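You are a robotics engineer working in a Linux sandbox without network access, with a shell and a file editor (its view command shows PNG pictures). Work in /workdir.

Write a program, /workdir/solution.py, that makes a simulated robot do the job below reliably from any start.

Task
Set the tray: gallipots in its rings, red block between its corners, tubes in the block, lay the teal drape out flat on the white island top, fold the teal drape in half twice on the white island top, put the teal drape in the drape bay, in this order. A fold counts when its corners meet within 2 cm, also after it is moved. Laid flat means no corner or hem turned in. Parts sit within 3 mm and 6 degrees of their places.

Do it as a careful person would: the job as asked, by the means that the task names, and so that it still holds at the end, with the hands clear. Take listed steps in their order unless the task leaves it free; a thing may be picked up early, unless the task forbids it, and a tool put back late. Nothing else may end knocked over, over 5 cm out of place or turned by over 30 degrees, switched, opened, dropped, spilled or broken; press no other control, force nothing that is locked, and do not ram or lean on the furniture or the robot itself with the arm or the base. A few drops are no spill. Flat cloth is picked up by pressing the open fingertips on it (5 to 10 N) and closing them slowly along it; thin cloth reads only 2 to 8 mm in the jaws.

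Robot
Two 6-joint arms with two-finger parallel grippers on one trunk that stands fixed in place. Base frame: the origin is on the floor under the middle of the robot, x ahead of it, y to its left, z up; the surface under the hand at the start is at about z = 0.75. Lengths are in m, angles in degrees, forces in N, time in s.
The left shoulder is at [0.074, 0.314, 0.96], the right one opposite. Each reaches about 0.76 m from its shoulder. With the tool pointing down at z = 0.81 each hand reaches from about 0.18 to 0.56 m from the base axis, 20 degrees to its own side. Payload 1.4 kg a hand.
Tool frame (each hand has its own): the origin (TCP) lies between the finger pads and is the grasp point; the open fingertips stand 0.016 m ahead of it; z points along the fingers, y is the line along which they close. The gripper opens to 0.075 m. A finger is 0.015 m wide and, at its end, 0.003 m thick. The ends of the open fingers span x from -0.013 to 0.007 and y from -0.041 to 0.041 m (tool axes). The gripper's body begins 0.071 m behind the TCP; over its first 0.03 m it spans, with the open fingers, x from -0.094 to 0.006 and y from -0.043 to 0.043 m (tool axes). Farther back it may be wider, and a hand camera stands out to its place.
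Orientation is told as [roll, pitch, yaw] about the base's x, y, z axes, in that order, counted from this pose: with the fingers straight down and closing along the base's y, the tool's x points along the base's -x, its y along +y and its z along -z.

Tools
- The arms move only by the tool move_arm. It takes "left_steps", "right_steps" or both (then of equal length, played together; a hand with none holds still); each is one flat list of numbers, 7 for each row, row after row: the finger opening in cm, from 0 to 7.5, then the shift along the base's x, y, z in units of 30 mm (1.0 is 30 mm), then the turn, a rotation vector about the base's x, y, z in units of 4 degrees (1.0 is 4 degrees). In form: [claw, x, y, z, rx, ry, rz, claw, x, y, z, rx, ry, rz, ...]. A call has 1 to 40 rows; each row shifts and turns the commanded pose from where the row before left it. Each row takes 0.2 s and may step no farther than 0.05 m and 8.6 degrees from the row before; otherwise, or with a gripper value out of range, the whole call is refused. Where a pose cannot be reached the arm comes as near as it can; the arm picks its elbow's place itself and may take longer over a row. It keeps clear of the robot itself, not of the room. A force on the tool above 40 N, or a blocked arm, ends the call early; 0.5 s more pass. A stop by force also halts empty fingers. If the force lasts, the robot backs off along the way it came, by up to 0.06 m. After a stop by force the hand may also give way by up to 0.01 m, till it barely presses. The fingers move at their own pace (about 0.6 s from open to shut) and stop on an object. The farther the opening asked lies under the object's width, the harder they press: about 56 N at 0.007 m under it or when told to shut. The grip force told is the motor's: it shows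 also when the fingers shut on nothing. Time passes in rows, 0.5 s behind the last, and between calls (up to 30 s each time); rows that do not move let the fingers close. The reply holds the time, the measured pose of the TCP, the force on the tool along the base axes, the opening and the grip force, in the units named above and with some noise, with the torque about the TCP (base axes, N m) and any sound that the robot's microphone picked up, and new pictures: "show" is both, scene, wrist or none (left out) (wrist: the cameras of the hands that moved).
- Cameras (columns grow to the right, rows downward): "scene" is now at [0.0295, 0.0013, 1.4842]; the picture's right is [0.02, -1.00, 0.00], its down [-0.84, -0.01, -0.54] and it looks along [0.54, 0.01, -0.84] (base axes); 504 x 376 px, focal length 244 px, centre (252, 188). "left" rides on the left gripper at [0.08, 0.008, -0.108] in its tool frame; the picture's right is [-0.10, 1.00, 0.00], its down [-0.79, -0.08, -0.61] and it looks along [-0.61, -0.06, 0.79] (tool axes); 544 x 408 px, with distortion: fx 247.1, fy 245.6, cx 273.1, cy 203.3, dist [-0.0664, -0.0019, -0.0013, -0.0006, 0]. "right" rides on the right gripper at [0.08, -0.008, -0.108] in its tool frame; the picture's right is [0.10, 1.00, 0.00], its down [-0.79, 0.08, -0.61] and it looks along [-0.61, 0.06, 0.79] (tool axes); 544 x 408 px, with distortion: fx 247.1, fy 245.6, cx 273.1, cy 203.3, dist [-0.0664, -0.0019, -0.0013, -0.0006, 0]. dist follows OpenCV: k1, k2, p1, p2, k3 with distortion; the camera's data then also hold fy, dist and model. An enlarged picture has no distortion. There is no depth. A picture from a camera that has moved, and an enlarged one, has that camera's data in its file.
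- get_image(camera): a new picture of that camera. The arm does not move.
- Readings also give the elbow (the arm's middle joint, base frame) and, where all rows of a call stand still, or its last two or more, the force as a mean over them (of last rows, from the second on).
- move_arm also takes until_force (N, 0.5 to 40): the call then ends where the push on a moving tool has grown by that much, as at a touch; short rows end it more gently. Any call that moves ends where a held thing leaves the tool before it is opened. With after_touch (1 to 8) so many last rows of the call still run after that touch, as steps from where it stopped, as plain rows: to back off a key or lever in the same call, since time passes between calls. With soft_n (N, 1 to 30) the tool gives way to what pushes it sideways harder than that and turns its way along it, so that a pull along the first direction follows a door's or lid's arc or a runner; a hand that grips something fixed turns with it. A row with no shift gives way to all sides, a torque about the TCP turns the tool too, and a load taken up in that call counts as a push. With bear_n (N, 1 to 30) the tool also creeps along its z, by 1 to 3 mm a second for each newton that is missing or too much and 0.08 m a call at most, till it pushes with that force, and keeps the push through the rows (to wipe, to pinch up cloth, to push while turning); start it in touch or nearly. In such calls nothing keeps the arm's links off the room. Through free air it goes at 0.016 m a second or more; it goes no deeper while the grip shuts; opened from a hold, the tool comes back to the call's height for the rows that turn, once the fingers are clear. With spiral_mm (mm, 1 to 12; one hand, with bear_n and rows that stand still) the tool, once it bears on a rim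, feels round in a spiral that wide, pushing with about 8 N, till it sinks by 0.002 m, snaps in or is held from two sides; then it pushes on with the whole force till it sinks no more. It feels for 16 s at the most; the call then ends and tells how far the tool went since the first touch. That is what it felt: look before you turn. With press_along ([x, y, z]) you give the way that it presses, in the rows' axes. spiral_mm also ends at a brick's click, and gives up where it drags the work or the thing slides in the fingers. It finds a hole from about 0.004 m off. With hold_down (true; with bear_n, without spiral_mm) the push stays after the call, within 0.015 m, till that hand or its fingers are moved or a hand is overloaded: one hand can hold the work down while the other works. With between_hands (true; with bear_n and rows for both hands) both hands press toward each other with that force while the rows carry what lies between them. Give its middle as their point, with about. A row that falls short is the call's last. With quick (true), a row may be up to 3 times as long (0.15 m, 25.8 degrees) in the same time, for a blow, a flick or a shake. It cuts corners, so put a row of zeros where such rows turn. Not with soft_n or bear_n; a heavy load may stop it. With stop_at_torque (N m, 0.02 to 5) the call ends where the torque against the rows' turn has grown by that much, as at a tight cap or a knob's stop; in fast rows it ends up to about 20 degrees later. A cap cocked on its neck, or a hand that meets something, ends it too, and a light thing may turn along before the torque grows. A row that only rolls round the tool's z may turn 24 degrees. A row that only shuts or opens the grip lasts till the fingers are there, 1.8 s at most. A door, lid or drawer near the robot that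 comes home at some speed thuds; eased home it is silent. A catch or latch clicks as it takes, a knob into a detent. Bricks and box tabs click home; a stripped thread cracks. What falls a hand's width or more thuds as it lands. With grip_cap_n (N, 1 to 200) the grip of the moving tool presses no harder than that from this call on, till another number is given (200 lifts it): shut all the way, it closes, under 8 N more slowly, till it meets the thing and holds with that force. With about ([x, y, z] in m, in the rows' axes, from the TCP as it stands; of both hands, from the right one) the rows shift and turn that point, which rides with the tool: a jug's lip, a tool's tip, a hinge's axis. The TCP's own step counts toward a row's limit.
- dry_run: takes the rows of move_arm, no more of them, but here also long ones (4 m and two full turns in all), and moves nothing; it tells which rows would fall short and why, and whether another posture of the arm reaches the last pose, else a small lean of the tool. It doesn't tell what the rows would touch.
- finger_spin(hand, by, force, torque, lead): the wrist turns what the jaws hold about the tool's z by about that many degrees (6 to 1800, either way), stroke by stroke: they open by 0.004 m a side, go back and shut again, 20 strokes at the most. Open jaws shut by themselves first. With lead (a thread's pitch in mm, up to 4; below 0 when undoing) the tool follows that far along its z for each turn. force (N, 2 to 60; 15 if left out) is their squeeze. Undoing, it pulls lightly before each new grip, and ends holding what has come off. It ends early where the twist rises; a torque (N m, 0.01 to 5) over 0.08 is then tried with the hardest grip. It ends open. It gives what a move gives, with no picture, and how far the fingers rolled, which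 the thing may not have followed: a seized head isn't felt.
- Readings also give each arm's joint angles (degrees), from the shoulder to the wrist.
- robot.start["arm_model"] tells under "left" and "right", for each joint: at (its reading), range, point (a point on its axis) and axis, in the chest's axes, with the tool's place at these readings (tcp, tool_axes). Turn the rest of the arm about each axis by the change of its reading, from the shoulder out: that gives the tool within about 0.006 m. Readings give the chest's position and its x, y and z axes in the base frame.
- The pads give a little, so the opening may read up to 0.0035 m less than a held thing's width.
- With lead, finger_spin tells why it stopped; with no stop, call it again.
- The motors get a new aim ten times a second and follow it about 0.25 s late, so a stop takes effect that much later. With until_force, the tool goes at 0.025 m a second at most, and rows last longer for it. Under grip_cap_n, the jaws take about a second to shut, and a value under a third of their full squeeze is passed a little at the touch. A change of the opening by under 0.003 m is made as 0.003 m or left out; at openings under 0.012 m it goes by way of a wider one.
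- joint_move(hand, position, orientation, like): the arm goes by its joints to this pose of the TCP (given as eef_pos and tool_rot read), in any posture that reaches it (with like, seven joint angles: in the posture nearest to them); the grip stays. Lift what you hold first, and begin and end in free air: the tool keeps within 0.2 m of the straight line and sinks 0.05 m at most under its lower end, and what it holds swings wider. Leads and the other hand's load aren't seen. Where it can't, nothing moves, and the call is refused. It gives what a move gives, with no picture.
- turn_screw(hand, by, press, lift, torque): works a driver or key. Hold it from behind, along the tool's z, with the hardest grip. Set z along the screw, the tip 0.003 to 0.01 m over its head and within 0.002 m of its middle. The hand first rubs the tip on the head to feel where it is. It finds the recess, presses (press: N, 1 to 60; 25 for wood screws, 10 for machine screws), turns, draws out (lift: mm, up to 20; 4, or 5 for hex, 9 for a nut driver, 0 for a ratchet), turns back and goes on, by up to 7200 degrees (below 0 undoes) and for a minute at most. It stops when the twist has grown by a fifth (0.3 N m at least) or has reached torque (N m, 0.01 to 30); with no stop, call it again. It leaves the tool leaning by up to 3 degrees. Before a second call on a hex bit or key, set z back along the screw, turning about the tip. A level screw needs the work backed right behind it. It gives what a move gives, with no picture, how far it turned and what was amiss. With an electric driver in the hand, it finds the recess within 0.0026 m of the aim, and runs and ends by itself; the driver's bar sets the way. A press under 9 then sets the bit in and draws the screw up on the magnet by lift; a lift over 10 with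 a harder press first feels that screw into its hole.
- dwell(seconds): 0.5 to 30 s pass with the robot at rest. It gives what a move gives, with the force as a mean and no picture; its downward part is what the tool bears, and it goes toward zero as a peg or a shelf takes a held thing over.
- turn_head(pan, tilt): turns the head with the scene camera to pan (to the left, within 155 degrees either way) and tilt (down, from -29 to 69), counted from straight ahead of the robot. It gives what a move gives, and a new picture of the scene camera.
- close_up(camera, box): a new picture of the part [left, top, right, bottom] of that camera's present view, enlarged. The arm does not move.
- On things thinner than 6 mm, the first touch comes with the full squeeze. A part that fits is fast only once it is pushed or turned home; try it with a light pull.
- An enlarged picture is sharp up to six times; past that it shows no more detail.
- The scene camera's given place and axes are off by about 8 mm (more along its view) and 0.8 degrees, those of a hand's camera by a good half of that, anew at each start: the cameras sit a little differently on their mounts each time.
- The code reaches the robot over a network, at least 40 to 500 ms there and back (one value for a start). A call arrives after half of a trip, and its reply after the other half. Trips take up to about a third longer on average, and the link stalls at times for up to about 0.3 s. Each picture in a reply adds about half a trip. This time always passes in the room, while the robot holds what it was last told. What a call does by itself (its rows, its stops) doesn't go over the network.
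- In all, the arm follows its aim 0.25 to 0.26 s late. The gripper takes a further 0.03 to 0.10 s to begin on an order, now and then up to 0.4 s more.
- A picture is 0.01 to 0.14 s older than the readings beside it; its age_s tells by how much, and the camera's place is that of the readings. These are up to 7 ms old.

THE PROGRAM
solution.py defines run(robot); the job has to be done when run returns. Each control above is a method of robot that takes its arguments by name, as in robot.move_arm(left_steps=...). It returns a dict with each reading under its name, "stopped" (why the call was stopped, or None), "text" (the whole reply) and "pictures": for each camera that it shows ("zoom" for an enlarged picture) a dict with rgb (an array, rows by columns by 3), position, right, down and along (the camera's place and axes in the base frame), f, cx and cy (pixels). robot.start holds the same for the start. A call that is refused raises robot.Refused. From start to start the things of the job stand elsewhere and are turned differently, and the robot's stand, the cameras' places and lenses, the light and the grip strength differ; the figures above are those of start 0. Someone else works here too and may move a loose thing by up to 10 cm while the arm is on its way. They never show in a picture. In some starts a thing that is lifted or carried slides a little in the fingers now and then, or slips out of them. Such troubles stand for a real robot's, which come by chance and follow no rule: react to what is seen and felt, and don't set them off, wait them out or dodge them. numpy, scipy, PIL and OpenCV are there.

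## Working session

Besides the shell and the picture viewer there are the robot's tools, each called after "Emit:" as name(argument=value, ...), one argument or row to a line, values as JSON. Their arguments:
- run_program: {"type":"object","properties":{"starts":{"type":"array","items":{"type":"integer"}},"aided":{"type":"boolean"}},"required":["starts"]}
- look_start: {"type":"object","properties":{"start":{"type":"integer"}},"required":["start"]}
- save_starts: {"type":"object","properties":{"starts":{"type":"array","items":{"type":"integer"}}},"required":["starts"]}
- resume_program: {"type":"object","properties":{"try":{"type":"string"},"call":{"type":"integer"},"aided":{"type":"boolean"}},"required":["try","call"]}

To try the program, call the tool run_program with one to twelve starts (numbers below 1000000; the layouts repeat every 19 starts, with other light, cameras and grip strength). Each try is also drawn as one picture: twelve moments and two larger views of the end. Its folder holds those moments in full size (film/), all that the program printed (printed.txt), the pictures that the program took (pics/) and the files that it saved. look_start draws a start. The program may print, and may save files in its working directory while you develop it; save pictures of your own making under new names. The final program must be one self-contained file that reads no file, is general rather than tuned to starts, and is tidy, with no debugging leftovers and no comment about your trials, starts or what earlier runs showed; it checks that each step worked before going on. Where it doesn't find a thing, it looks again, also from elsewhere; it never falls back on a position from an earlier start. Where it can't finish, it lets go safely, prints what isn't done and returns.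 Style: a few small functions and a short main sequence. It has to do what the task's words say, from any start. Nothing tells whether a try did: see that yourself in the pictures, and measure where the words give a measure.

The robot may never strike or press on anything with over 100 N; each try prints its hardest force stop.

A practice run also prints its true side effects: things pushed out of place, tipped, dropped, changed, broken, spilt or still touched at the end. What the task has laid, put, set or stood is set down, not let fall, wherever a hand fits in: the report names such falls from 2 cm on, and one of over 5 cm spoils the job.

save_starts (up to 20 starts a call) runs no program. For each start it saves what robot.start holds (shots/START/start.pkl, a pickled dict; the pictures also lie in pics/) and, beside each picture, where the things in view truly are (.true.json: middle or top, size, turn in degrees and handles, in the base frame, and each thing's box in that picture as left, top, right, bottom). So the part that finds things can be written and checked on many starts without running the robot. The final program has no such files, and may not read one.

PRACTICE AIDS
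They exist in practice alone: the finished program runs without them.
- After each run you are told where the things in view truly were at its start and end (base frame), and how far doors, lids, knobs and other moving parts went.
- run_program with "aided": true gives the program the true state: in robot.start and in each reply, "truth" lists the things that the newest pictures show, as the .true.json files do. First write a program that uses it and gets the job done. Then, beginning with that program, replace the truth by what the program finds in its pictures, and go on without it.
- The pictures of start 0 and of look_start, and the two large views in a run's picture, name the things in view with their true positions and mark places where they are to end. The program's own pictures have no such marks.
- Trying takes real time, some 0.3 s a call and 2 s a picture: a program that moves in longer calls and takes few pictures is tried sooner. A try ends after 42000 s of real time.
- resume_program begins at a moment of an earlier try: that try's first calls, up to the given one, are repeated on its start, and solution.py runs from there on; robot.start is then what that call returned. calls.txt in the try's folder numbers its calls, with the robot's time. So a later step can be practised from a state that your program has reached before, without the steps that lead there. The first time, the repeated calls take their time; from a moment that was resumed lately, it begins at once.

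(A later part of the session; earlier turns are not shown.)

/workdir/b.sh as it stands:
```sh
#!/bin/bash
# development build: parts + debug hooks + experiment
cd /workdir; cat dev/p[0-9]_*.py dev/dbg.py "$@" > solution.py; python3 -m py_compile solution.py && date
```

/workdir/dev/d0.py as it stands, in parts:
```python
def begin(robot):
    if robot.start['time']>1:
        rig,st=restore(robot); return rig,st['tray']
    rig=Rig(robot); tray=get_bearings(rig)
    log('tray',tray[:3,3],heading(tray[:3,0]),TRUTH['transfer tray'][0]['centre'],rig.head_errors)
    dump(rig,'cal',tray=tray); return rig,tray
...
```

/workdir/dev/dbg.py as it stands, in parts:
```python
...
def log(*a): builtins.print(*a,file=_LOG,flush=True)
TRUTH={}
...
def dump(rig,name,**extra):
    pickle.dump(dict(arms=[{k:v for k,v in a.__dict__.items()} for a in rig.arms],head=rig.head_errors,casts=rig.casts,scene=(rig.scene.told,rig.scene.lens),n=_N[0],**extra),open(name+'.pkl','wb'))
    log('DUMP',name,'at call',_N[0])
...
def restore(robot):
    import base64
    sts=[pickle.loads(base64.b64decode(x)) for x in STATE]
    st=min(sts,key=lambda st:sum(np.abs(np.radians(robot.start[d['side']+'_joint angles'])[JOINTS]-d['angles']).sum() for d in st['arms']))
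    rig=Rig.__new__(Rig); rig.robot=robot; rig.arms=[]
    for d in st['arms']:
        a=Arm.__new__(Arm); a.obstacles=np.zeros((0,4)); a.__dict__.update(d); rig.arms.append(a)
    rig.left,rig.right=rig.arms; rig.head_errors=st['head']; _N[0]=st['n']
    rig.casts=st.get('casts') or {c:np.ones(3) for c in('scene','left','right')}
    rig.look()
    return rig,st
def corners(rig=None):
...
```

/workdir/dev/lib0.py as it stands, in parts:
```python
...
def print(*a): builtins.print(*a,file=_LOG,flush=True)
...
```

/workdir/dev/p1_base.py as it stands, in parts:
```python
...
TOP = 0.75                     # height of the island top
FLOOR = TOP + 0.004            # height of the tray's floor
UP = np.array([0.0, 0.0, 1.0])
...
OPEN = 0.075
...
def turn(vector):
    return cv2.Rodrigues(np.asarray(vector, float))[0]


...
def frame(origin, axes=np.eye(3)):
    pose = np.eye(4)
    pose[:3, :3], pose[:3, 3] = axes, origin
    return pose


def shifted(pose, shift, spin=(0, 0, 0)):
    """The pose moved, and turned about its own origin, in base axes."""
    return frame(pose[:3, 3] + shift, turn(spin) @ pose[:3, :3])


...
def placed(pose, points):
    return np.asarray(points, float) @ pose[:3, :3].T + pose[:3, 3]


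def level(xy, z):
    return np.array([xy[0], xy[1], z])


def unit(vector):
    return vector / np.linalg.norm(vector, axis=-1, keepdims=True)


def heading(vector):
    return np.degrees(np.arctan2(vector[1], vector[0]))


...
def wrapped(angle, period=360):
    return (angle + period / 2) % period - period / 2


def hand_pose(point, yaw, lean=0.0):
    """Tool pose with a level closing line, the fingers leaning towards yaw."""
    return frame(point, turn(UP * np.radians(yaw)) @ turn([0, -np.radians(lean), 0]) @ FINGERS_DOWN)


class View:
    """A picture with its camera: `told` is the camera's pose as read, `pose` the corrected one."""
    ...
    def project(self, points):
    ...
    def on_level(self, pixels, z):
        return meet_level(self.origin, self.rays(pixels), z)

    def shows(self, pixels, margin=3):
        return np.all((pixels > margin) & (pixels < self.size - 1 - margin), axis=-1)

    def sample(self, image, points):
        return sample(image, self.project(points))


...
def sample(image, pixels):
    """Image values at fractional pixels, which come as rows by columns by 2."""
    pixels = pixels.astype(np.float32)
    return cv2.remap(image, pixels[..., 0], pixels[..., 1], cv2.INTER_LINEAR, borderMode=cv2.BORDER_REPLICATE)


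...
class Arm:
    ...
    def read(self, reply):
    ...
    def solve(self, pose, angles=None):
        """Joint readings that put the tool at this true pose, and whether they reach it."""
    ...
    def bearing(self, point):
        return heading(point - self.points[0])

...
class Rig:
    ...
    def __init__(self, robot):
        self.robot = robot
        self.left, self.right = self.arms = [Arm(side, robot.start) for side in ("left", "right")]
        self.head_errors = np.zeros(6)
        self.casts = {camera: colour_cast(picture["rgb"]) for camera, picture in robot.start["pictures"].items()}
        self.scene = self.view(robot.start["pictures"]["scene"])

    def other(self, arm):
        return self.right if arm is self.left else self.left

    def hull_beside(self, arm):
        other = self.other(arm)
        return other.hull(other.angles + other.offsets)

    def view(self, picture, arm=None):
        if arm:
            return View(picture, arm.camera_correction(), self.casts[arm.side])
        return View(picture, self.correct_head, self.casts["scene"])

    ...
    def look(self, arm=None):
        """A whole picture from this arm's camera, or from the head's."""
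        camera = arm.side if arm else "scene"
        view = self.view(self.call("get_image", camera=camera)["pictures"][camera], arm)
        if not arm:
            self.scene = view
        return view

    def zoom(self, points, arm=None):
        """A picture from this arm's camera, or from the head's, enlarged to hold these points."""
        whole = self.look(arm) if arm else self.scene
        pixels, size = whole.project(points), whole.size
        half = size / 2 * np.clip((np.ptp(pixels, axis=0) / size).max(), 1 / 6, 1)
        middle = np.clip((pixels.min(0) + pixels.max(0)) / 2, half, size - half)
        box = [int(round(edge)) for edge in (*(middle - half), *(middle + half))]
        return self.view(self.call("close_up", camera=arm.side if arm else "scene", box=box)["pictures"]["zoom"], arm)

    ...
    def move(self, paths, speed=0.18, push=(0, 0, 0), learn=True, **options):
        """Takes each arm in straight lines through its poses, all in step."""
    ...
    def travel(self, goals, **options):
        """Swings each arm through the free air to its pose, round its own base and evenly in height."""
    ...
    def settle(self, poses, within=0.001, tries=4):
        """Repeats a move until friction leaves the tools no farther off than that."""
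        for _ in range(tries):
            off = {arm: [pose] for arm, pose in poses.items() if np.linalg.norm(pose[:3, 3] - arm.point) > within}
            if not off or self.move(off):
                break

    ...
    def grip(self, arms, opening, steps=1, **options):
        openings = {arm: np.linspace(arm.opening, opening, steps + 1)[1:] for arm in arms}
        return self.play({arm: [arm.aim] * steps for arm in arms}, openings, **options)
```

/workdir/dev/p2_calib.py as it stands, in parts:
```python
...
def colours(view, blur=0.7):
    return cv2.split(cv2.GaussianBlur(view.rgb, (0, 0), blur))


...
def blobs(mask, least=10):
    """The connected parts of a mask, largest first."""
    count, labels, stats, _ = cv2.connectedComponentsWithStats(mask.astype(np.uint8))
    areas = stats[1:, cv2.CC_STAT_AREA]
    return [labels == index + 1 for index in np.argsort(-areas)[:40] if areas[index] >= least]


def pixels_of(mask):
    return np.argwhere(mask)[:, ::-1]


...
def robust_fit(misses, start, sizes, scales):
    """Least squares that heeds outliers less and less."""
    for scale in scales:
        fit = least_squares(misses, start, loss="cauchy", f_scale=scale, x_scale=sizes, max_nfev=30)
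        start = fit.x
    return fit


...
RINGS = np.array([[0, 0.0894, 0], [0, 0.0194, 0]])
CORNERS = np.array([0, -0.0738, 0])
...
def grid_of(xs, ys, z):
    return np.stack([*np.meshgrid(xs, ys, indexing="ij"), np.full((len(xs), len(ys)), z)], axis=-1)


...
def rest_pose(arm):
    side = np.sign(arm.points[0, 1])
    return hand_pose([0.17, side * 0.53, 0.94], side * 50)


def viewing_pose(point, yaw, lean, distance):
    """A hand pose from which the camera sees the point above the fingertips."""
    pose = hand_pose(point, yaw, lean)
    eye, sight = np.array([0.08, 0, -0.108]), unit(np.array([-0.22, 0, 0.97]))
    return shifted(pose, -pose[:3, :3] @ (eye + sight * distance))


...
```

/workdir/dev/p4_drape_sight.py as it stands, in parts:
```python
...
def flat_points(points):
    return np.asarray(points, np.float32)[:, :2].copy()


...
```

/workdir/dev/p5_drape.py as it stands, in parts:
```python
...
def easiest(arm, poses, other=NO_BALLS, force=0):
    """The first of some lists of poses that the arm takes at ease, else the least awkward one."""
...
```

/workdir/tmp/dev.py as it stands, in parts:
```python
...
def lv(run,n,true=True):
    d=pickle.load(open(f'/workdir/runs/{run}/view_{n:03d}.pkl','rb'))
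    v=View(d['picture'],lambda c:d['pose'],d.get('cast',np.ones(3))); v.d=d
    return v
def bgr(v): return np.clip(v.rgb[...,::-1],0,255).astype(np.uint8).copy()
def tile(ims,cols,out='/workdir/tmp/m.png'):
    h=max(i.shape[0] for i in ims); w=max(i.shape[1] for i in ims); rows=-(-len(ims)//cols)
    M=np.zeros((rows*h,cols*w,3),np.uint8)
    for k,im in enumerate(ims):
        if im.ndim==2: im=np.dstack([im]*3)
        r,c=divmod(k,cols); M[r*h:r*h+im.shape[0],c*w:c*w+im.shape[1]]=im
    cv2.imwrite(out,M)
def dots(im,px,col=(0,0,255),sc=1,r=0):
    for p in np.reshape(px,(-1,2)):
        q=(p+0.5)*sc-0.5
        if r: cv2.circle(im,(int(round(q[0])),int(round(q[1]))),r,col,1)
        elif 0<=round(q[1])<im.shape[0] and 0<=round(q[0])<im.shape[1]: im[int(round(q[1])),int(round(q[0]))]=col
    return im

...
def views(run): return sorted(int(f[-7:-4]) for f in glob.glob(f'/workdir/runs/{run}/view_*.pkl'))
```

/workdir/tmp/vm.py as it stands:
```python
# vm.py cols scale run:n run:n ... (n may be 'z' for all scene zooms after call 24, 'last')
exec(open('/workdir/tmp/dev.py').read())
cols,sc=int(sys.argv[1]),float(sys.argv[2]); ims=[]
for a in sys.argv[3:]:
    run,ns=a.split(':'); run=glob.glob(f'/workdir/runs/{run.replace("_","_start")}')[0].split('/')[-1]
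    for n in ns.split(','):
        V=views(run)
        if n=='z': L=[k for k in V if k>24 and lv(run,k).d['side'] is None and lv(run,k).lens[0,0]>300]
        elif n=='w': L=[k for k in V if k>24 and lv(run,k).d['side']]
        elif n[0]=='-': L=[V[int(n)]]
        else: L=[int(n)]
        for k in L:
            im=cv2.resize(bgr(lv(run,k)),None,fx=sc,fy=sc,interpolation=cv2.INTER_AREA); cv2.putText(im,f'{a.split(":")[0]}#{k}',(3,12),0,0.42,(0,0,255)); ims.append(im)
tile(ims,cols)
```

```bash
cd /workdir && python3 - <<'E'
import re
s=open('dev/p1_base.py').read()
s=s.replace('''        self.scene = self.view(robot.start["pictures"]["scene"])

''','''        self.scene = self.view(robot.start["pictures"]["scene"])
        self.eyes = {arm: (self.view(robot.start["pictures"][arm.side], arm), arm.pose) for arm in self.arms}

''')
s=s.replace('''        whole = self.look(arm) if arm else self.scene
        pixels, size = whole.project(points), whole.size
''','''        whole = self.scene
        if arm:
            whole, hand = self.eyes[arm]
            points = placed(hand @ np.linalg.inv(arm.pose), points)
        pixels, size = whole.project(points), whole.size
''')
open('dev/p1_base.py','w').write(s)
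s=open('dev/dbg.py').read()
s=s.replace("scene=(rig.scene.told,rig.scene.lens),","eyes=[(rig.eyes[a][0].pose,rig.eyes[a][0].lens,rig.eyes[a][0].dist,rig.eyes[a][0].size,rig.eyes[a][1]) for a in rig.arms],")
s=s.replace("    rig.look()\n    return rig,st","""    rig.eyes={}
    for a,e in zip(rig.arms,st.get('eyes',[None,None])):
        if e is None: rig.eyes[a]=(rig.look(a),a.pose); continue
        v=View.__new__(View); v.pose,v.lens,v.dist,v.size=e[:4]; rig.eyes[a]=(v,e[4])
    rig.look()
    return rig,st""")
open('dev/dbg.py','w').write(s)
E
cat > dev/e23.py <<'E'
def around(p,r): return p+r*np.vstack([np.eye(3),-np.eye(3)])
def tr(name,p): return min(TRUTH[name],key=lambda t:np.linalg.norm(np.array(t['centre'])-p))
def both(rig,arm,p,r): rig.zoom(around(p,r),arm); return rig.look(arm)
def boxed(view,name,p):
    t=tr(name,p); b=np.array(t['box'],float); q=view.on_level([(b[:2]+b[2:])/2-0.5],t['centre'][2])[0]; log('NOTE seen',name,t['centre'],q,'n',view.n); return q
def run(robot):
    rig,tray=begin(robot); L,R=rig.arms; rig.look()
    T=np.array(TRUTH['transfer tray'][0]['centre']); O=level(T+[-0.128,0,0],FLOOR)
    items=[(n,np.array(t['centre']),t['yaw']) for n in('steel gallipot','red tube block','flushing tube') for t in sorted(TRUTH[n],key=lambda t:t['centre'][0])]
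    rig.zoom(np.vstack([around(p,0.08) for _,p,_ in items]))
    for _,p,_ in items[::2]: rig.zoom(around(p,0.05))
    places=[RINGS[1],RINGS[0],CORNERS,CORNERS+[0,-0.015,0.004],CORNERS+[0,0.015,0.004]]
    for (name,p,yaw),place in zip(items,places):
        try:
            tube=name[0]=='f'; h={'s':0.03,'r':0.028,'f':0.08}[name[0]]; up=h/2-(0.008 if tube else 0.003)
            L.opening={'s':0.062,'r':0.075,'f':0.04}[name[0]]
            y=wrapped(yaw+90,180) if name[0]=='r' else L.bearing(p)
            g,=easiest(L,([hand_pose(p+UP*up,y,lean)] for lean in range(0,51,5)))
            lean=np.degrees(np.arccos(-g[2,2])); log('NOTE',name,'lean',lean,'J3',np.degrees(L.solve(g)[0][2]))
            back=unit(UP-g[:3,2]); q=p
            for d in (0.09,0.04):
                rig.travel({L:frame(q+UP*up+back*d,g[:3,:3])}); q=boxed(both(rig,L,q,0.05),name,p)
            g=frame(q+UP*up,g[:3,:3])
            rig.move({L:[g]},speed=0.06); rig.settle({L:g}); boxed(both(rig,L,q,0.05),name,p)
            rig.grip([L],0,grip_cap_n=20); log('NOTE width',L.width)
            rig.move({L:[shifted(g,UP*0.05)]},speed=0.08); both(rig,L,q+UP*0.05,0.05); log('NOTE held',tr(name,q+UP*0.05),L.point)
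            c=placed(tray,place)+UP*h/2
            e,=easiest(L,([hand_pose(c+UP*up,heading(tray[:3,0])+y,lean)] for y in ((-90,-70,-50) if tube else (0,-20,-40))))
            rig.travel({L:shifted(e,UP*0.06)}); both(rig,L,c+UP*0.04,0.06)
            for z in ((0.03,0.03,0.028) if tube else (0.012,0.009)):
                rig.settle({L:shifted(e,UP*z)},0.0007,3); both(rig,L,c+UP*z*0.5,0.055); t=tr(name,c+UP*z)
                if tube:
                    b=TRUTH['red tube block'][0]; goal=level(np.array(b['centre'])+[0,place[1]-CORNERS[1],0],FLOOR+0.004+h/2+z)
                else: goal=O+place+UP*(h/2+z)
                err=goal-t['centre']; log('NOTE over',t,err); e=shifted(e,err)
            rig.zoom(around(c,0.06))
            if tube:
                pose,=easiest(R,([viewing_pose(c,yy,ll,0.22)] for ll in (15,25,35) for yy in (30,45,60,75)),rig.hull_beside(R)); rig.travel({R:pose}); rig.zoom(around(c,0.05),R); rig.travel({R:rest_pose(R)})
            rig.move({L:[shifted(e,UP*0.001)]},speed=0.03); both(rig,L,c,0.05); log('NOTE down',tr(name,c),L.point-e[:3,3])
            rig.grip([L],min(OPEN,L.width+0.014)); rig.move({L:[shifted(e,UP*0.05)]},speed=0.08); both(rig,L,c,0.05); log('NOTE set',tr(name,c),TRUTH['transfer tray'][0]['centre'])
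            rig.move({L:[frame(level(L.point,0.89),e[:3,:3])]})
        except Failed as ex: log('NOTE FAILED',ex)
    rig.travel({L:rest_pose(L)}); rig.zoom(placed(tray,[[-0.04,0.14,0],[0.06,-0.14,0.05]])); dump(rig,'parts',tray=tray)
E
./b.sh dev/d0.py dev/e23.py
```

```text
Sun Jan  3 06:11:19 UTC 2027
```

Emit:
run_program(
  starts=[0,3,4,9,13,8],
  aided=true,
)

```text
start 0: the program crashed; ended at 56 s after 29 calls; force stops 0; side effects: none; picture: runs/050_start0/film.png
truly, at the start (base frame, m): steel gallipot middle [0.287, 0.375, 0.765], turned -32.0 degrees; steel gallipot middle [0.36, 0.375, 0.765], turned -90.0 degrees; red tube block middle [0.425, 0.362, 0.764], turned -100.0 degrees; flushing tube middle [0.519, 0.37, 0.794], turned -107.0 degrees; flushing tube middle [0.561, 0.357, 0.794], turned -107.0 degrees; teal drape middle [0.434, -0.245, 0.756], its own corners [[0.354, -0.088, 0.751], [0.28, -0.433, 0.751], [0.496, -0.38, 0.751], [0.569, -0.05, 0.751]], 48% lying open; white island top top [0.475, -0.165, 0.75], turned -90.0 degrees; drape bay top [0.486, 0.18, 0.754], turned -90.0 degrees; transfer tray middle [0.428, 0.18, 0.76], turned -90.0 degrees; island labels drawer middle [0.36, 0.115, 0.617], slid to 0.0 (shut 0.0, open 0.361); white tube stand middle [0.54, 0.363, 0.763], turned -107.0 degrees
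truly, at the end (base frame, m): steel gallipot middle [0.287, 0.375, 0.765], turned -32.0 degrees; steel gallipot middle [0.36, 0.375, 0.765], turned -90.0 degrees; red tube block middle [0.425, 0.362, 0.764], turned -100.0 degrees; flushing tube middle [0.519, 0.37, 0.794], turned -107.0 degrees; flushing tube middle [0.561, 0.357, 0.794], turned -107.0 degrees; teal drape middle [0.434, -0.245, 0.756], its own corners [[0.354, -0.088, 0.751], [0.28, -0.433, 0.751], [0.496, -0.38, 0.751], [0.569, -0.05, 0.751]], 48% lying open; white island top top [0.475, -0.165, 0.75], turned -90.0 degrees; drape bay top [0.486, 0.18, 0.754], turned -90.0 degrees; transfer tray middle [0.428, 0.18, 0.76], turned -90.0 degrees; white tube stand middle [0.54, 0.363, 0.763], turned -107.0 degrees; island labels drawer middle [0.36, 0.115, 0.617], slid to 0.0 (shut 0.0, open 0.361); island denuding drawer middle [0.36, -0.495, 0.617], slid to 0.0 (shut 0.0, open 0.361); yellow carry incubator lid middle [0.329, -0.905, 0.913], turned to -0.0 degrees (shut 0.0, open 95.0); yellow carry incubator middle [0.34, -0.905, 0.838], turned 90.0 degrees
truly, parts that move: island labels drawer slides from 0 (shut) to 361 (open) mm: 0 at the start, 0 to 0 on the way, 0 at the end; island denuding drawer slides from 0 (shut) to 361 (open) mm: 0 at the start, 0 to 0 on the way, 0 at the end; yellow carry incubator lid turns from 0 (shut) to 95 (open) degrees: -0 at the start, -0 to -0 on the way, -0 at the end; island tissue drawer slides from 0 (shut) to 361 (open) mm: 0 at the start, 0 to 0 on the way, 0 at the end
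Traceback (most recent call last):
  File "solution.py", line 1224, in run
    rig.travel({L:frame(q+UP*up+back*d,g[:3,:3])}); q=boxed(both(rig,L,q,0.05),name,p)
                                                      ~~~~~^^^^^^^^^^^^^^^^^^^^^^^^^^^
  File "solution.py", line 1207, in boxed
    t=tr(name,p); b=np.array(t['box'],float); q=view.on_level([(b[:2]+b[2:])/2-0.5],t['centre'][2])[0]; log('NOTE seen',name,t['centre'],q,'n',view.n); return q
                             ~^^^^^^^
KeyError: 'box'

start 3: the program crashed; ended at 73 s after 33 calls; force stops 0; side effects: none; picture: runs/050_start3/film.png
truly, at the start (base frame, m): steel gallipot middle [0.314, 0.423, 0.765], turned 122.0 degrees; steel gallipot middle [0.399, 0.449, 0.765], turned -63.0 degrees; red tube block middle [0.531, 0.421, 0.764], turned -99.0 degrees; flushing tube middle [0.629, 0.447, 0.794], turned -86.0 degrees; flushing tube middle [0.673, 0.45, 0.794], turned -86.0 degrees; teal drape middle [0.429, -0.178, 0.756], its own corners [[0.363, -0.015, 0.751], [0.259, -0.352, 0.751], [0.479, -0.318, 0.751], [0.58, 0.004, 0.751]], 47% lying open; white island top top [0.525, -0.115, 0.75], turned -90.0 degrees; drape bay top [0.536, 0.23, 0.754], turned -90.0 degrees; transfer tray middle [0.478, 0.23, 0.76], turned -90.0 degrees; island labels drawer middle [0.41, 0.165, 0.617], slid to 0.0 (shut 0.0, open 0.361)
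truly, at the end (base frame, m): steel gallipot middle [0.314, 0.423, 0.765], turned 122.0 degrees; steel gallipot middle [0.399, 0.449, 0.765], turned -63.0 degrees; red tube block middle [0.531, 0.421, 0.764], turned -99.0 degrees; flushing tube middle [0.629, 0.447, 0.794], turned -86.0 degrees; flushing tube middle [0.673, 0.45, 0.794], turned -86.0 degrees; teal drape middle [0.429, -0.178, 0.756], its own corners [[0.363, -0.015, 0.751], [0.259, -0.352, 0.751], [0.479, -0.318, 0.751], [0.58, 0.004, 0.751]], 47% lying open; white island top top [0.525, -0.115, 0.75], turned -90.0 degrees; drape bay top [0.536, 0.23, 0.754], turned -90.0 degrees; transfer tray middle [0.478, 0.23, 0.76], turned -90.0 degrees; white tube stand middle [0.651, 0.449, 0.763], turned -86.0 degrees; island labels drawer middle [0.41, 0.165, 0.617], slid to 0.0 (shut 0.0, open 0.361); yellow carry incubator lid middle [0.379, -0.855, 0.913], turned to -0.0 degrees (shut 0.0, open 95.0); island denuding drawer middle [0.41, -0.445, 0.617], slid to 0.0 (shut 0.0, open 0.361); yellow carry incubator middle [0.39, -0.855, 0.838], turned 90.0 degrees
truly, parts that move: island labels drawer slides from 0 (shut) to 361 (open) mm: 0 at the start, 0 to 0 on the way, 0 at the end; yellow carry incubator lid turns from 0 (shut) to 95 (open) degrees: -0 at the start, -0 to -0 on the way, -0 at the end; island denuding drawer slides from 0 (shut) to 361 (open) mm: 0 at the start, 0 to 0 on the way, 0 at the end; island tissue drawer slides from 0 (shut) to 361 (open) mm: 0 at the start, 0 to 0 on the way, 0 at the end
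Traceback (most recent call last):
  File "solution.py", line 1224, in run
    rig.travel({L:frame(q+UP*up+back*d,g[:3,:3])}); q=boxed(both(rig,L,q,0.05),name,p)
                                                      ~~~~~^^^^^^^^^^^^^^^^^^^^^^^^^^^
  File "solution.py", line 1207, in boxed
    t=tr(name,p); b=np.array(t['box'],float); q=view.on_level([(b[:2]+b[2:])/2-0.5],t['centre'][2])[0]; log('NOTE seen',name,t['centre'],q,'n',view.n); return q
                             ~^^^^^^^
KeyError: 'box'

start 4: the program crashed; ended at 52 s after 29 calls; force stops 0; side effects: none; picture: runs/050_start4/film.png
truly, at the start (base frame, m): steel gallipot middle [0.306, 0.308, 0.765], turned -158.0 degrees; steel gallipot middle [0.438, 0.328, 0.765], turned -105.0 degrees; red tube block middle [0.497, 0.331, 0.764], turned -91.0 degrees; flushing tube middle [0.553, 0.345, 0.794], turned -90.0 degrees; flushing tube middle [0.597, 0.345, 0.794], turned -90.0 degrees; teal drape middle [0.443, -0.259, 0.756], its own corners [[0.305, -0.148, 0.751], [0.378, -0.493, 0.751], [0.554, -0.357, 0.751], [0.486, -0.026, 0.751]], 47% lying open; white island top top [0.525, -0.215, 0.75], turned -90.0 degrees; drape bay top [0.536, 0.13, 0.754], turned -90.0 degrees; transfer tray middle [0.478, 0.13, 0.76], turned -90.0 degrees; island labels drawer middle [0.41, 0.065, 0.617], slid to 0.0 (shut 0.0, open 0.361); white tube stand middle [0.575, 0.345, 0.763], turned -90.0 degrees
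truly, at the end (base frame, m): steel gallipot middle [0.306, 0.308, 0.765], turned -158.0 degrees; steel gallipot middle [0.438, 0.328, 0.765], turned -105.0 degrees; red tube block middle [0.497, 0.331, 0.764], turned -91.0 degrees; flushing tube middle [0.553, 0.345, 0.794], turned -90.0 degrees; flushing tube middle [0.597, 0.345, 0.794], turned -90.0 degrees; teal drape middle [0.443, -0.259, 0.756], its own corners [[0.305, -0.148, 0.751], [0.378, -0.493, 0.751], [0.554, -0.357, 0.751], [0.486, -0.026, 0.751]], 47% lying open; white island top top [0.525, -0.215, 0.75], turned -90.0 degrees; drape bay top [0.536, 0.13, 0.754], turned -90.0 degrees; transfer tray middle [0.478, 0.13, 0.76], turned -90.0 degrees; white tube stand middle [0.575, 0.345, 0.763], turned -90.0 degrees; island labels drawer middle [0.41, 0.065, 0.617], slid to 0.0 (shut 0.0, open 0.361); island denuding drawer middle [0.41, -0.545, 0.617], slid to 0.0 (shut 0.0, open 0.361)
truly, parts that move: island labels drawer slides from 0 (shut) to 361 (open) mm: 0 at the start, 0 to 0 on the way, 0 at the end; island denuding drawer slides from 0 (shut) to 361 (open) mm: 0 at the start, 0 to 0 on the way, 0 at the end; island tissue drawer slides from 0 (shut) to 361 (open) mm: 0 at the start, 0 to 0 on the way, 0 at the end
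Traceback (most recent call last):
  File "solution.py", line 1224, in run
    rig.travel({L:frame(q+UP*up+back*d,g[:3,:3])}); q=boxed(both(rig,L,q,0.05),name,p)
                                                      ~~~~~^^^^^^^^^^^^^^^^^^^^^^^^^^^
  File "solution.py", line 1207, in boxed
    t=tr(name,p); b=np.array(t['box'],float); q=view.on_level([(b[:2]+b[2:])/2-0.5],t['centre'][2])[0]; log('NOTE seen',name,t['centre'],q,'n',view.n); return q
                             ~^^^^^^^
KeyError: 'box'

start 9: the program crashed; ended at 52 s after 29 calls; force stops 0; side effects: none; picture: runs/050_start9/film.png
truly, at the start (base frame, m): steel gallipot middle [0.295, 0.306, 0.765], turned -78.0 degrees; steel gallipot middle [0.361, 0.283, 0.765], turned -91.0 degrees; red tube block middle [0.435, 0.279, 0.764], turned -99.0 degrees; flushing tube middle [0.529, 0.255, 0.794], turned -75.0 degrees; flushing tube middle [0.571, 0.266, 0.794], turned -75.0 degrees; teal drape middle [0.462, -0.344, 0.756], its own corners [[0.314, -0.248, 0.751], [0.423, -0.584, 0.751], [0.583, -0.43, 0.751], [0.482, -0.108, 0.751]], 48% lying open; white island top top [0.475, -0.265, 0.75], turned -90.0 degrees; drape bay top [0.486, 0.08, 0.754], turned -90.0 degrees; transfer tray middle [0.428, 0.08, 0.76], turned -90.0 degrees; island labels drawer middle [0.36, 0.015, 0.617], slid to 0.0 (shut 0.0, open 0.361); white tube stand middle [0.55, 0.261, 0.763], turned -75.0 degrees
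truly, at the end (base frame, m): steel gallipot middle [0.295, 0.306, 0.765], turned -78.0 degrees; steel gallipot middle [0.361, 0.283, 0.765], turned -91.0 degrees; red tube block middle [0.435, 0.279, 0.764], turned -99.0 degrees; flushing tube middle [0.529, 0.255, 0.794], turned -75.0 degrees; flushing tube middle [0.571, 0.266, 0.794], turned -75.0 degrees; teal drape middle [0.462, -0.344, 0.756], its own corners [[0.314, -0.248, 0.751], [0.423, -0.584, 0.751], [0.583, -0.43, 0.751], [0.482, -0.108, 0.751]], 48% lying open; white island top top [0.475, -0.265, 0.75], turned -90.0 degrees; drape bay top [0.486, 0.08, 0.754], turned -90.0 degrees; transfer tray middle [0.428, 0.08, 0.76], turned -90.0 degrees; white tube stand middle [0.55, 0.261, 0.763], turned -75.0 degrees; island denuding drawer middle [0.36, -0.595, 0.617], slid to 0.0 (shut 0.0, open 0.361); island labels drawer middle [0.36, 0.015, 0.617], slid to 0.0 (shut 0.0, open 0.361)
truly, parts that move: island labels drawer slides from 0 (shut) to 361 (open) mm: 0 at the start, 0 to 0 on the way, 0 at the end; island denuding drawer slides from 0 (shut) to 361 (open) mm: 0 at the start, 0 to 0 on the way, 0 at the end; island tissue drawer slides from 0 (shut) to 361 (open) mm: 0 at the start, 0 to 0 on the way, 0 at the end
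Traceback (most recent call last):
  File "solution.py", line 1224, in run
    rig.travel({L:frame(q+UP*up+back*d,g[:3,:3])}); q=boxed(both(rig,L,q,0.05),name,p)
                                                      ~~~~~^^^^^^^^^^^^^^^^^^^^^^^^^^^
  File "solution.py", line 1207, in boxed
    t=tr(name,p); b=np.array(t['box'],float); q=view.on_level([(b[:2]+b[2:])/2-0.5],t['centre'][2])[0]; log('NOTE seen',name,t['centre'],q,'n',view.n); return q
                             ~^^^^^^^
KeyError: 'box'

start 13: the program crashed; ended at 59 s after 29 calls; force stops 0; side effects: none; picture: runs/050_start13/film.png
truly, at the start (base frame, m): steel gallipot middle [0.247, 0.454, 0.765], turned 100.0 degrees; steel gallipot middle [0.361, 0.408, 0.765], turned -108.0 degrees; red tube block middle [0.432, 0.428, 0.764], turned -86.0 degrees; flushing tube middle [0.516, 0.416, 0.794], turned -62.0 degrees; flushing tube middle [0.555, 0.437, 0.794], turned -62.0 degrees; teal drape middle [0.36, -0.146, 0.756], its own corners [[0.237, -0.018, 0.751], [0.267, -0.37, 0.751], [0.458, -0.257, 0.751], [0.432, 0.08, 0.751]], 47% lying open; white island top top [0.475, -0.115, 0.75], turned -90.0 degrees; drape bay top [0.486, 0.23, 0.754], turned -90.0 degrees; transfer tray middle [0.428, 0.23, 0.76], turned -90.0 degrees; island labels drawer middle [0.36, 0.165, 0.617], slid to 0.0 (shut 0.0, open 0.361); white tube stand middle [0.535, 0.427, 0.763], turned -62.0 degrees
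truly, at the end (base frame, m): steel gallipot middle [0.247, 0.454, 0.765], turned 100.0 degrees; steel gallipot middle [0.361, 0.408, 0.765], turned -108.0 degrees; red tube block middle [0.432, 0.428, 0.764], turned -86.0 degrees; flushing tube middle [0.516, 0.416, 0.794], turned -62.0 degrees; flushing tube middle [0.555, 0.437, 0.794], turned -62.0 degrees; teal drape middle [0.36, -0.146, 0.756], its own corners [[0.237, -0.018, 0.751], [0.267, -0.37, 0.751], [0.458, -0.257, 0.751], [0.432, 0.08, 0.751]], 47% lying open; white island top top [0.475, -0.115, 0.75], turned -90.0 degrees; drape bay top [0.486, 0.23, 0.754], turned -90.0 degrees; transfer tray middle [0.428, 0.23, 0.76], turned -90.0 degrees; white tube stand middle [0.535, 0.427, 0.763], turned -62.0 degrees; yellow carry incubator lid middle [0.329, -0.855, 0.913], turned to -0.0 degrees (shut 0.0, open 95.0); island denuding drawer middle [0.36, -0.445, 0.617], slid to 0.0 (shut 0.0, open 0.361); yellow carry incubator middle [0.34, -0.855, 0.838], turned 90.0 degrees; island labels drawer middle [0.36, 0.165, 0.617], slid to 0.0 (shut 0.0, open 0.361)
truly, parts that move: island labels drawer slides from 0 (shut) to 361 (open) mm: 0 at the start, 0 to 0 on the way, 0 at the end; island denuding drawer slides from 0 (shut) to 361 (open) mm: 0 at the start, 0 to 0 on the way, 0 at the end; yellow carry incubator lid turns from 0 (shut) to 95 (open) degrees: -0 at the start, -0 to -0 on the way, -0 at the end; yellow carry incubator latch turns from 0 (shut) to 90 (open) degrees: 0 at the start, 0 to 0 on the way, 0 at the end; island tissue drawer slides from 0 (shut) to 361 (open) mm: 0 at the start, 0 to 0 on the way, 0 at the end
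Traceback (most recent call last):
  File "solution.py", line 1224, in run
    rig.travel({L:frame(q+UP*up+back*d,g[:3,:3])}); q=boxed(both(rig,L,q,0.05),name,p)
                                                      ~~~~~^^^^^^^^^^^^^^^^^^^^^^^^^^^
  File "solution.py", line 1207, in boxed
    t=tr(name,p); b=np.array(t['box'],float); q=view.on_level([(b[:2]+b[2:])/2-0.5],t['centre'][2])[0]; log('NOTE seen',name,t['centre'],q,'n',view.n); return q
                             ~^^^^^^^
KeyError: 'box'

start 8: the program crashed; ended at 57 s after 29 calls; force stops 0; side effects: none; picture: runs/050_start8/film.png
truly, at the start (base frame, m): steel gallipot middle [0.248, 0.361, 0.765], turned -91.0 degrees; steel gallipot middle [0.371, 0.371, 0.765], turned -70.0 degrees; red tube block middle [0.494, 0.393, 0.764], turned -120.0 degrees; flushing tube middle [0.58, 0.377, 0.794], turned -67.0 degrees; flushing tube middle [0.621, 0.395, 0.794], turned -67.0 degrees; teal drape middle [0.418, -0.247, 0.756], its own corners [[0.322, -0.099, 0.751], [0.283, -0.45, 0.751], [0.492, -0.375, 0.751], [0.533, -0.041, 0.751]], 48% lying open; white island top top [0.475, -0.165, 0.75], turned -90.0 degrees; drape bay top [0.486, 0.18, 0.754], turned -90.0 degrees; transfer tray middle [0.428, 0.18, 0.76], turned -90.0 degrees; island labels drawer middle [0.36, 0.115, 0.617], slid to 0.0 (shut 0.0, open 0.361); white tube stand middle [0.6, 0.386, 0.763], turned -67.0 degrees
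truly, at the end (base frame, m): steel gallipot middle [0.248, 0.361, 0.765], turned -91.0 degrees; steel gallipot middle [0.371, 0.371, 0.765], turned -70.0 degrees; red tube block middle [0.494, 0.393, 0.764], turned -120.0 degrees; flushing tube middle [0.58, 0.377, 0.794], turned -67.0 degrees; flushing tube middle [0.621, 0.395, 0.794], turned -67.0 degrees; teal drape middle [0.418, -0.247, 0.756], its own corners [[0.322, -0.099, 0.751], [0.283, -0.45, 0.751], [0.492, -0.375, 0.751], [0.533, -0.041, 0.751]], 48% lying open; white island top top [0.475, -0.165, 0.75], turned -90.0 degrees; drape bay top [0.486, 0.18, 0.754], turned -90.0 degrees; transfer tray middle [0.428, 0.18, 0.76], turned -90.0 degrees; white tube stand middle [0.6, 0.386, 0.763], turned -67.0 degrees; island labels drawer middle [0.36, 0.115, 0.617], slid to 0.0 (shut 0.0, open 0.361); island denuding drawer middle [0.36, -0.495, 0.617], slid to 0.0 (shut 0.0, open 0.361); yellow carry incubator lid middle [0.329, -0.905, 0.913], turned to -0.0 degrees (shut 0.0, open 95.0); yellow carry incubator middle [0.34, -0.905, 0.838], turned 90.0 degrees
truly, parts that move: island labels drawer slides from 0 (shut) to 361 (open) mm: 0 at the start, 0 to 0 on the way, 0 at the end; island denuding drawer slides from 0 (shut) to 361 (open) mm: 0 at the start, 0 to 0 on the way, 0 at the end; yellow carry incubator lid turns from 0 (shut) to 95 (open) degrees: -0 at the start, -0 to -0 on the way, -0 at the end; island tissue drawer slides from 0 (shut) to 361 (open) mm: 0 at the start, 0 to 0 on the way, 0 at the end
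Traceback (most recent call last):
  File "solution.py", line 1224, in run
    rig.travel({L:frame(q+UP*up+back*d,g[:3,:3])}); q=boxed(both(rig,L,q,0.05),name,p)
                                                      ~~~~~^^^^^^^^^^^^^^^^^^^^^^^^^^^
  File "solution.py", line 1207, in boxed
    t=tr(name,p); b=np.array(t['box'],float); q=view.on_level([(b[:2]+b[2:])/2-0.5],t['centre'][2])[0]; log('NOTE seen',name,t['centre'],q,'n',view.n); return q
                             ~^^^^^^^
KeyError: 'box'
```

```bash
cd /workdir; ls runs/050_start0/view_02* | tr '\n' ' '; python3 tmp/vm.py 4 0.85 050_0:23,24,25,26,28,29 050_4:23,26,28 050_9:26,28 050_13:28
```

```text
runs/050_start0/view_020.pkl runs/050_start0/view_022.pkl runs/050_start0/view_023.pkl runs/050_start0/view_024.pkl runs/050_start0/view_025.pkl runs/050_start0/view_026.pkl runs/050_start0/view_028.pkl runs/050_start0/view_029.pkl 
```

View /workdir/tmp/m.png

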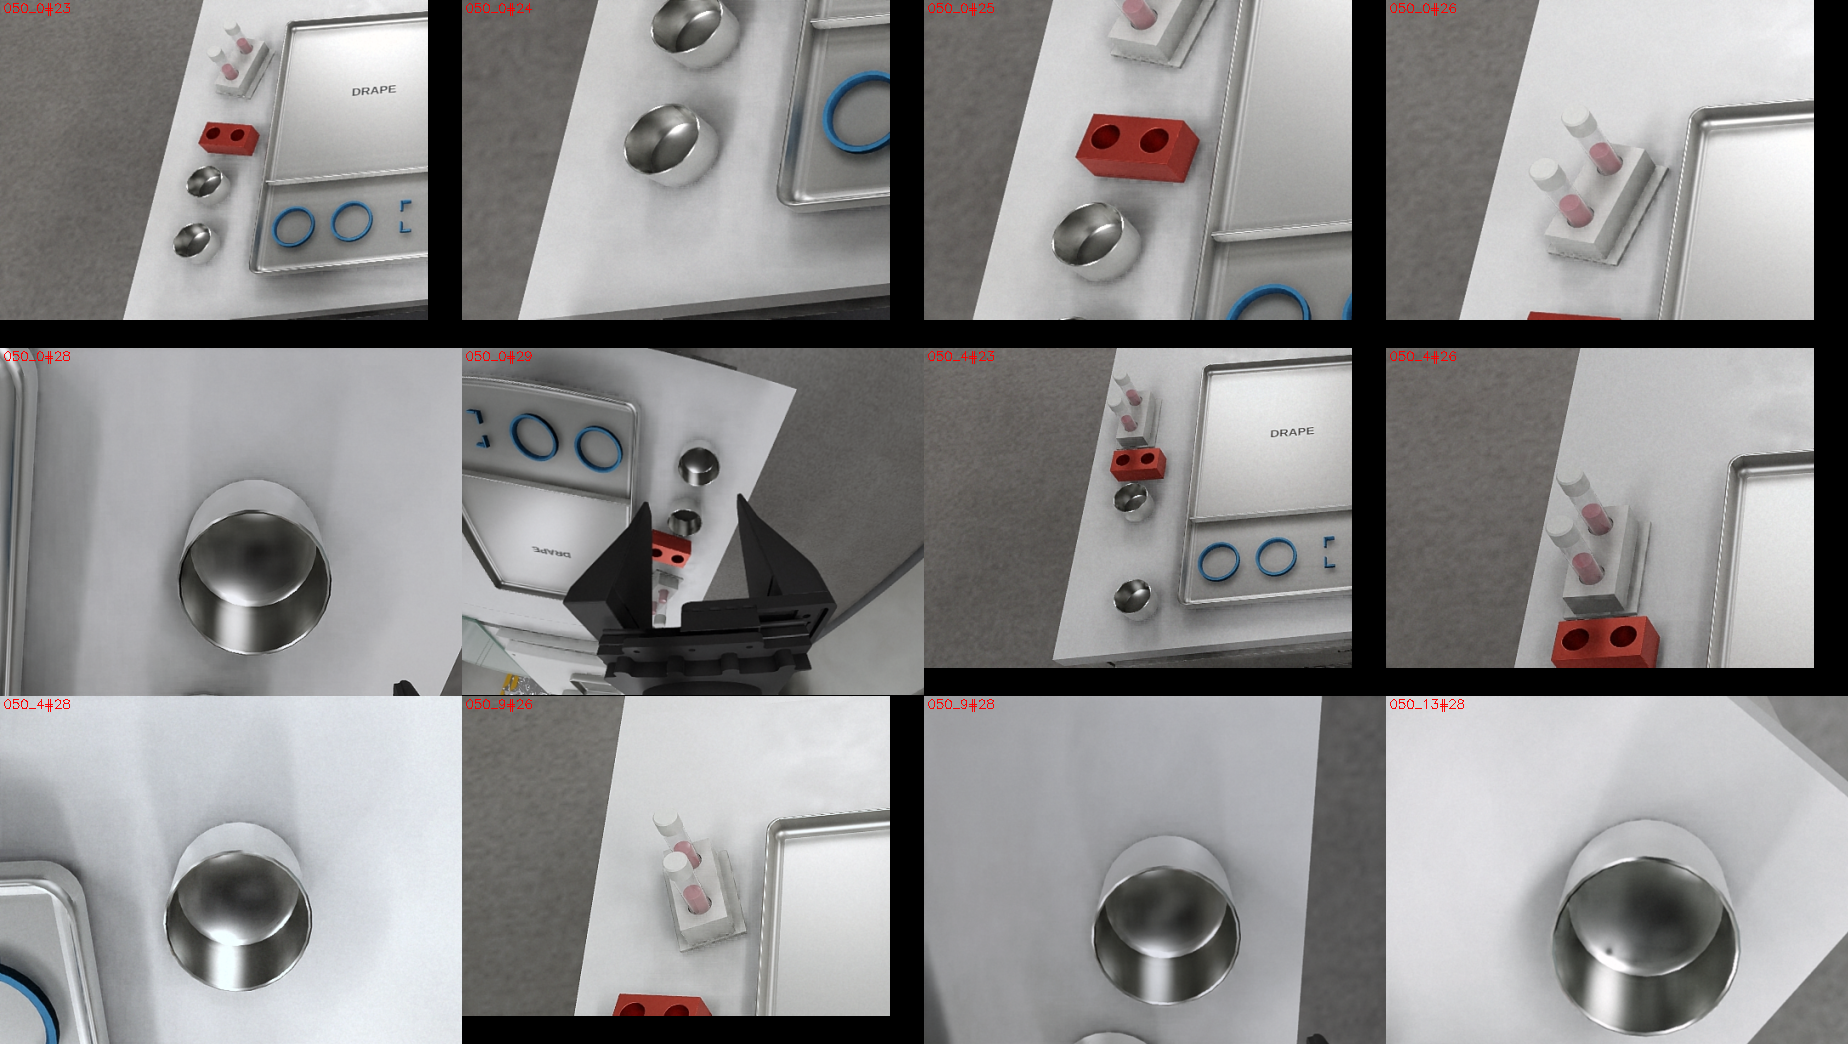

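```bash
cd /workdir && cat > dev/p3_parts.py <<'E'


# ---------------------------------------------------------------- seeing the parts

def circle(radius, z, count=36):
    angles = np.linspace(0, 2 * np.pi, count, endpoint=False)
    return np.c_[radius * np.cos(angles), radius * np.sin(angles), np.full(count, z)]


def darkness(view):
    return -np.log(colours(view)[2] + 30) / 2


def redness(view):
    red, green, blue = colours(view)
    return (red - np.maximum(green, 2 * blue - green)) / (red + green + 20)


def pinkness(view):
    red, green, blue = colours(view, 1.2)
    return 4 * np.minimum(red - green, 5 * (blue - green)) / (red + green + 60)


class Part:
    """A kind of part. Its frame is in the middle of its foot; `shape` spans what stands out in `tint`."""

    def __init__(self, name, size, shape, tint, grip_at, foot=TOP):
        self.name, self.size, self.shape, self.tint = name, np.array(size), np.array(shape), tint
        self.grip_at, self.foot = grip_at, foot

    def balls(self, pose):
        """Balls that cover the part."""
        radius, spare = self.size[0] / 2, np.maximum(self.size - self.size[0], 0) / 2
        middles = [[0, y, self.size[2] / 2 + z] for y in spare[1] * np.linspace(-1.3, 1.3, 4)
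                   for z in spare[2] * np.linspace(-1, 1, 5)]
        return np.unique(np.c_[placed(pose, middles), np.full(len(middles), radius + 0.001)], axis=0)


SUNK = 0.022                   # so deep a tube stands in its hole
GALLIPOT = Part("gallipot", [0.042, 0.042, 0.03], circle(0.021, 0.03), darkness, 0.027)
BLOCK = Part("red block", [0.032, 0.06, 0.028],
             [[x, y, z] for x in (-0.016, 0.016) for y in (-0.03, 0.03) for z in (0, 0.028)], redness, 0.026)
TUBE = Part("tube", [0.018, 0.018, 0.08], np.vstack([circle(0.007, SUNK), circle(0.007, 0.036)]), pinkness, 0.072, FLOOR)
HOLES = np.array([[0, -0.015, 0.004], [0, 0.015, 0.004]])


def hull_sides(pixels):
    """The corners of the convex hull of some pixels, with each side's run and outward normal."""
    corners = pixels[cv2.convexHull(pixels.astype(np.float32), returnPoints=False)[:, 0]]
    runs = np.roll(corners, -1, axis=0) - corners
    return corners, runs, unit(runs[:, ::-1] * [1, -1] + 1e-9)


def edges_round(view, tint, pixels, reach):
    """The outermost clear edges, so many pixels in or out from a hull, that lie against something light."""
    corners, runs, normals = hull_sides(pixels)
    ends = np.r_[0, np.cumsum(np.linalg.norm(runs, axis=1))]
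    places = np.interp(np.linspace(0, ends[-1], 120, endpoint=False), ends, np.arange(len(ends)))
    side, steps = places.astype(int), np.arange(-reach - 2, reach + 2.1, 0.5)
    lines = (corners[side] + runs[side] * (places % 1)[:, None])[:, None] + normals[side][:, None] * steps[:, None]
    profile = sample(tint, lines)
    fall = profile[:, :-6] - profile[:, 6:]
    clear = (fall >= cv2.dilate(fall, np.ones((1, 5)))) & (fall > np.maximum(0.07, 0.4 * fall.max(1, keepdims=True)))
    best = fall.shape[1] - 1 - clear[:, ::-1].argmax(1)
    top = fall[np.arange(120), best]
    weight = np.maximum(fall - 0.6 * top[:, None], 0) * (np.abs(np.arange(fall.shape[1]) - best[:, None]) < 5)
    edges = np.einsum("ij,ijk->ik", weight, lines[:, 3:-3]) / (weight.sum(1, keepdims=True) + 1e-9)
    beyond = sample(view.rgb[..., 1], (edges + 4 * normals[side])[None])[0]
    return edges[clear.any(1) & (best % (fall.shape[1] - 1) > 0) & (beyond > 50) & view.shows(edges)]


def fit_part(view, part, pose, doubts, shape=None):
    """The part's pose near a guess, doubtful by so much in place and turn; None if it does not show there."""
    tint, shape = part.tint(view), part.shape if shape is None else shape
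    pixel = np.linalg.norm(placed(pose, shape.mean(0)) - view.origin) / view.lens[0, 0]
    pivot, doubts, change = frame(UP * part.grip_at), np.array(doubts), np.zeros(6)

    def moved(change):
        return shifted(pose @ pivot, change[:3], change[3:]) @ np.linalg.inv(pivot)

    def misses(change):
        corners, _, normals = hull_sides(view.project(placed(moved(change), shape)))
        return np.r_[(edges @ normals.T - (corners * normals).sum(1)).max(1) * pixel, change / doubts * 0.0003]
    for reach in (0.008, 0.004, 0.002, 0.0012):
        edges = edges_round(view, tint, view.project(placed(moved(change), shape)), reach / pixel)
        if len(edges) < 30:
            return None
        change = robust_fit(misses, change, doubts, [max(reach / 5, pixel / 2)]).x
    fitting = np.abs(misses(change)[:-6]) < max(0.0004, pixel)
    view.quality = fitting.sum()
    return moved(change) if fitting.sum() > 45 and np.all(np.abs(change) < 4 * doubts) else None


def rim_guesses(view, low, high):
    """Where round things that are dark inside show, between two corners of a level patch."""
    grid = grid_of(*map(np.arange, low[:2], high[:2], [0.0015] * 2), TOP + GALLIPOT.size[2])
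    dark, votes = view.sample(darkness(view), grid), 0
    for way in circle(1 / 0.0015, 0, 24)[:, :2]:
        inner, outer = (np.roll(dark, -np.round(way * radius).astype(int), (0, 1)) for radius in (0.016, 0.025))
        votes = votes + np.clip((inner - outer) / 0.15, -0.5, 1) / 24
    votes = cv2.GaussianBlur(votes, (0, 0), 1.5)
    peaks = (votes >= cv2.dilate(votes, np.ones((15, 15)))) & (votes > 0.5) & view.shows(view.project(grid))
    return [frame(level(point, TOP)) for point in grid[peaks]]


def patch_guesses(view, part):
    """Where patches of the part's tint and of about its size show."""
    for blob in blobs(part.tint(view) > 0.25, 12):
        points = view.on_level(pixels_of(blob), part.foot + part.shape[:, 2].mean())
        middle, sides, angle = cv2.minAreaRect(flat_points(points))
        if 0.5 < min(sides) / np.ptp(part.shape[:, 0]) < 2.5:
            yaw = wrapped(angle + 90 * (sides[0] > sides[1]), 180) if part is BLOCK else 0
            yield frame(level(middle, part.foot), turn(UP * np.radians(yaw)))


def find_parts(view, part, low, high, height_doubt=0.0003):
    """The poses of all parts of a kind that stand between two corners of a level patch."""
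    guesses = rim_guesses(view, low - 0.03, high + 0.03) if part is GALLIPOT else patch_guesses(view, part)
    doubts = [0.01, 0.01, height_doubt, 1e-3, 1e-3, 0.3 if part is BLOCK else 1e-3]
    poses = (fit_part(view, part, guess, doubts) for guess in guesses
             if np.all((low[:2] < guess[:2, 3]) & (guess[:2, 3] < high[:2])))
    return [pose for pose in poses if pose is not None]
E
cat > tmp/a4.py <<'E'
exec(open('/workdir/tmp/dev.py').read())
import time
NAMES={GALLIPOT:'steel gallipot',BLOCK:'red tube block',TUBE:'flushing tube'}
def draw(im,v,part,pose,shape=None,col=(0,255,0)):
    c=hull_sides(v.project(placed(pose,part.shape if shape is None else shape)))[0]; cv2.polylines(im,[np.round(c*8).astype(np.int32)],True,col,1,cv2.LINE_AA,3)
if __name__=='__main__':
  ims=[]
  for r in sorted(glob.glob('/workdir/runs/050_*')):
    r=r.split('/')[-1]; V=views(r)
    for n in (V[-6],V[-2]):
        v=lv(r,n); im=bgr(v); s=f'{r} {n}'
        for part in NAMES:
            t=time.time(); P=find_parts(v,part,np.array([0.18,-0.1]),np.array([0.75,0.55]),0.0003 if n==V[-6] else 0.01)
            s+=f' | {part.name[:4]} {time.time()-t:.1f}s'
            for p in P:
                draw(im,v,part,p); T=min(v.d['truth'][NAMES[part]],key=lambda t:np.linalg.norm(t['centre']-p[:3,3]))
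                s+=' '+str(((p[:3,3]-level(T['centre'],part.foot))*1000).round().astype(int).tolist())+(f"{wrapped(heading(p[:3,1])-T['yaw'],180):.0f}" if part is BLOCK else '')
        print(s); ims.append(im)
  tile(ims,4)
E
python3 tmp/a4.py
```

```text
050_start0 23 | gall 0.4s [62, -33, 0] | red  0.1s | tube 0.1s [8, 3, 0] [11, 5, 0]
050_start0 28 | gall 0.1s [6, 7, -4] | red  0.0s | tube 0.0s
050_start13 23 | gall 0.5s | red  0.0s | tube 0.1s [11, 2, 0]
050_start13 28 | gall 0.1s [5, 7, -2] | red  0.0s | tube 0.0s
050_start3 27 | gall 0.3s | red  0.1s | tube 0.1s [-21, 10, 0]
050_start3 32 | gall 0.1s [-21, 9, -3] | red  0.0s | tube 0.0s
050_start4 23 | gall 0.6s [45, -12, 0] | red  0.1s | tube 0.1s [2, 9, 0] [1, 9, 0]
050_start4 28 | gall 0.1s [-3, 6, -4] | red  0.0s | tube 0.0s
050_start8 23 | gall 0.5s | red  0.1s | tube 0.0s
050_start8 28 | gall 0.1s [3, 7, -4] | red  0.0s | tube 0.0s
050_start9 23 | gall 0.4s | red  0.0s | tube 0.0s
050_start9 28 | gall 0.1s [9, 4, -6] | red  0.0s | tube 0.0s
```

```bash
cd /workdir && cat > tmp/a5.py <<'E'
__name__='x'; exec(open('/workdir/tmp/a4.py').read())
v=lv('050_start0',23); im=cv2.resize(bgr(v),None,fx=3,fy=3)
lo,hi=np.array([0.18,-0.1]),np.array([0.75,0.55])
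for part in NAMES:
    G=rim_guesses(v,lo,hi) if part is GALLIPOT else list(patch_guesses(v,part))
    for g in G:
        px=v.project(placed(g,part.shape)); e=edges_round(v,part.tint(v),px,5)
        p=fit_part(v,part,g,[.01,.01,.0003,1e-3,1e-3,.3])
        print(part.name,g[:3,3],heading(g[:3,0]),len(e),getattr(v,'quality',0),p is not None); dots(im,px,(0,255,0),3,1); dots(im,e,(255,0,0),3,1)
cv2.imwrite('tmp/m.png',im[:1000,450:1100])
E
python3 tmp/a5.py
```

```text
gallipot [0.297 0.377 0.75 ] 0.0 115 112 False
gallipot [0.3705 0.3785 0.75  ] 0.0 116 115 False
gallipot [0.42   0.3395 0.75  ] 0.0 85 55 True
gallipot [0.429  0.3665 0.75  ] 0.0 79 60 False
red block [0.4351 0.3663 0.75  ] -10.36944580078125 120 120 False
tube [0.531  0.3765 0.754 ] 0.0 120 84 True
tube [0.5766 0.3654 0.754 ] 0.0 105 85 True
```

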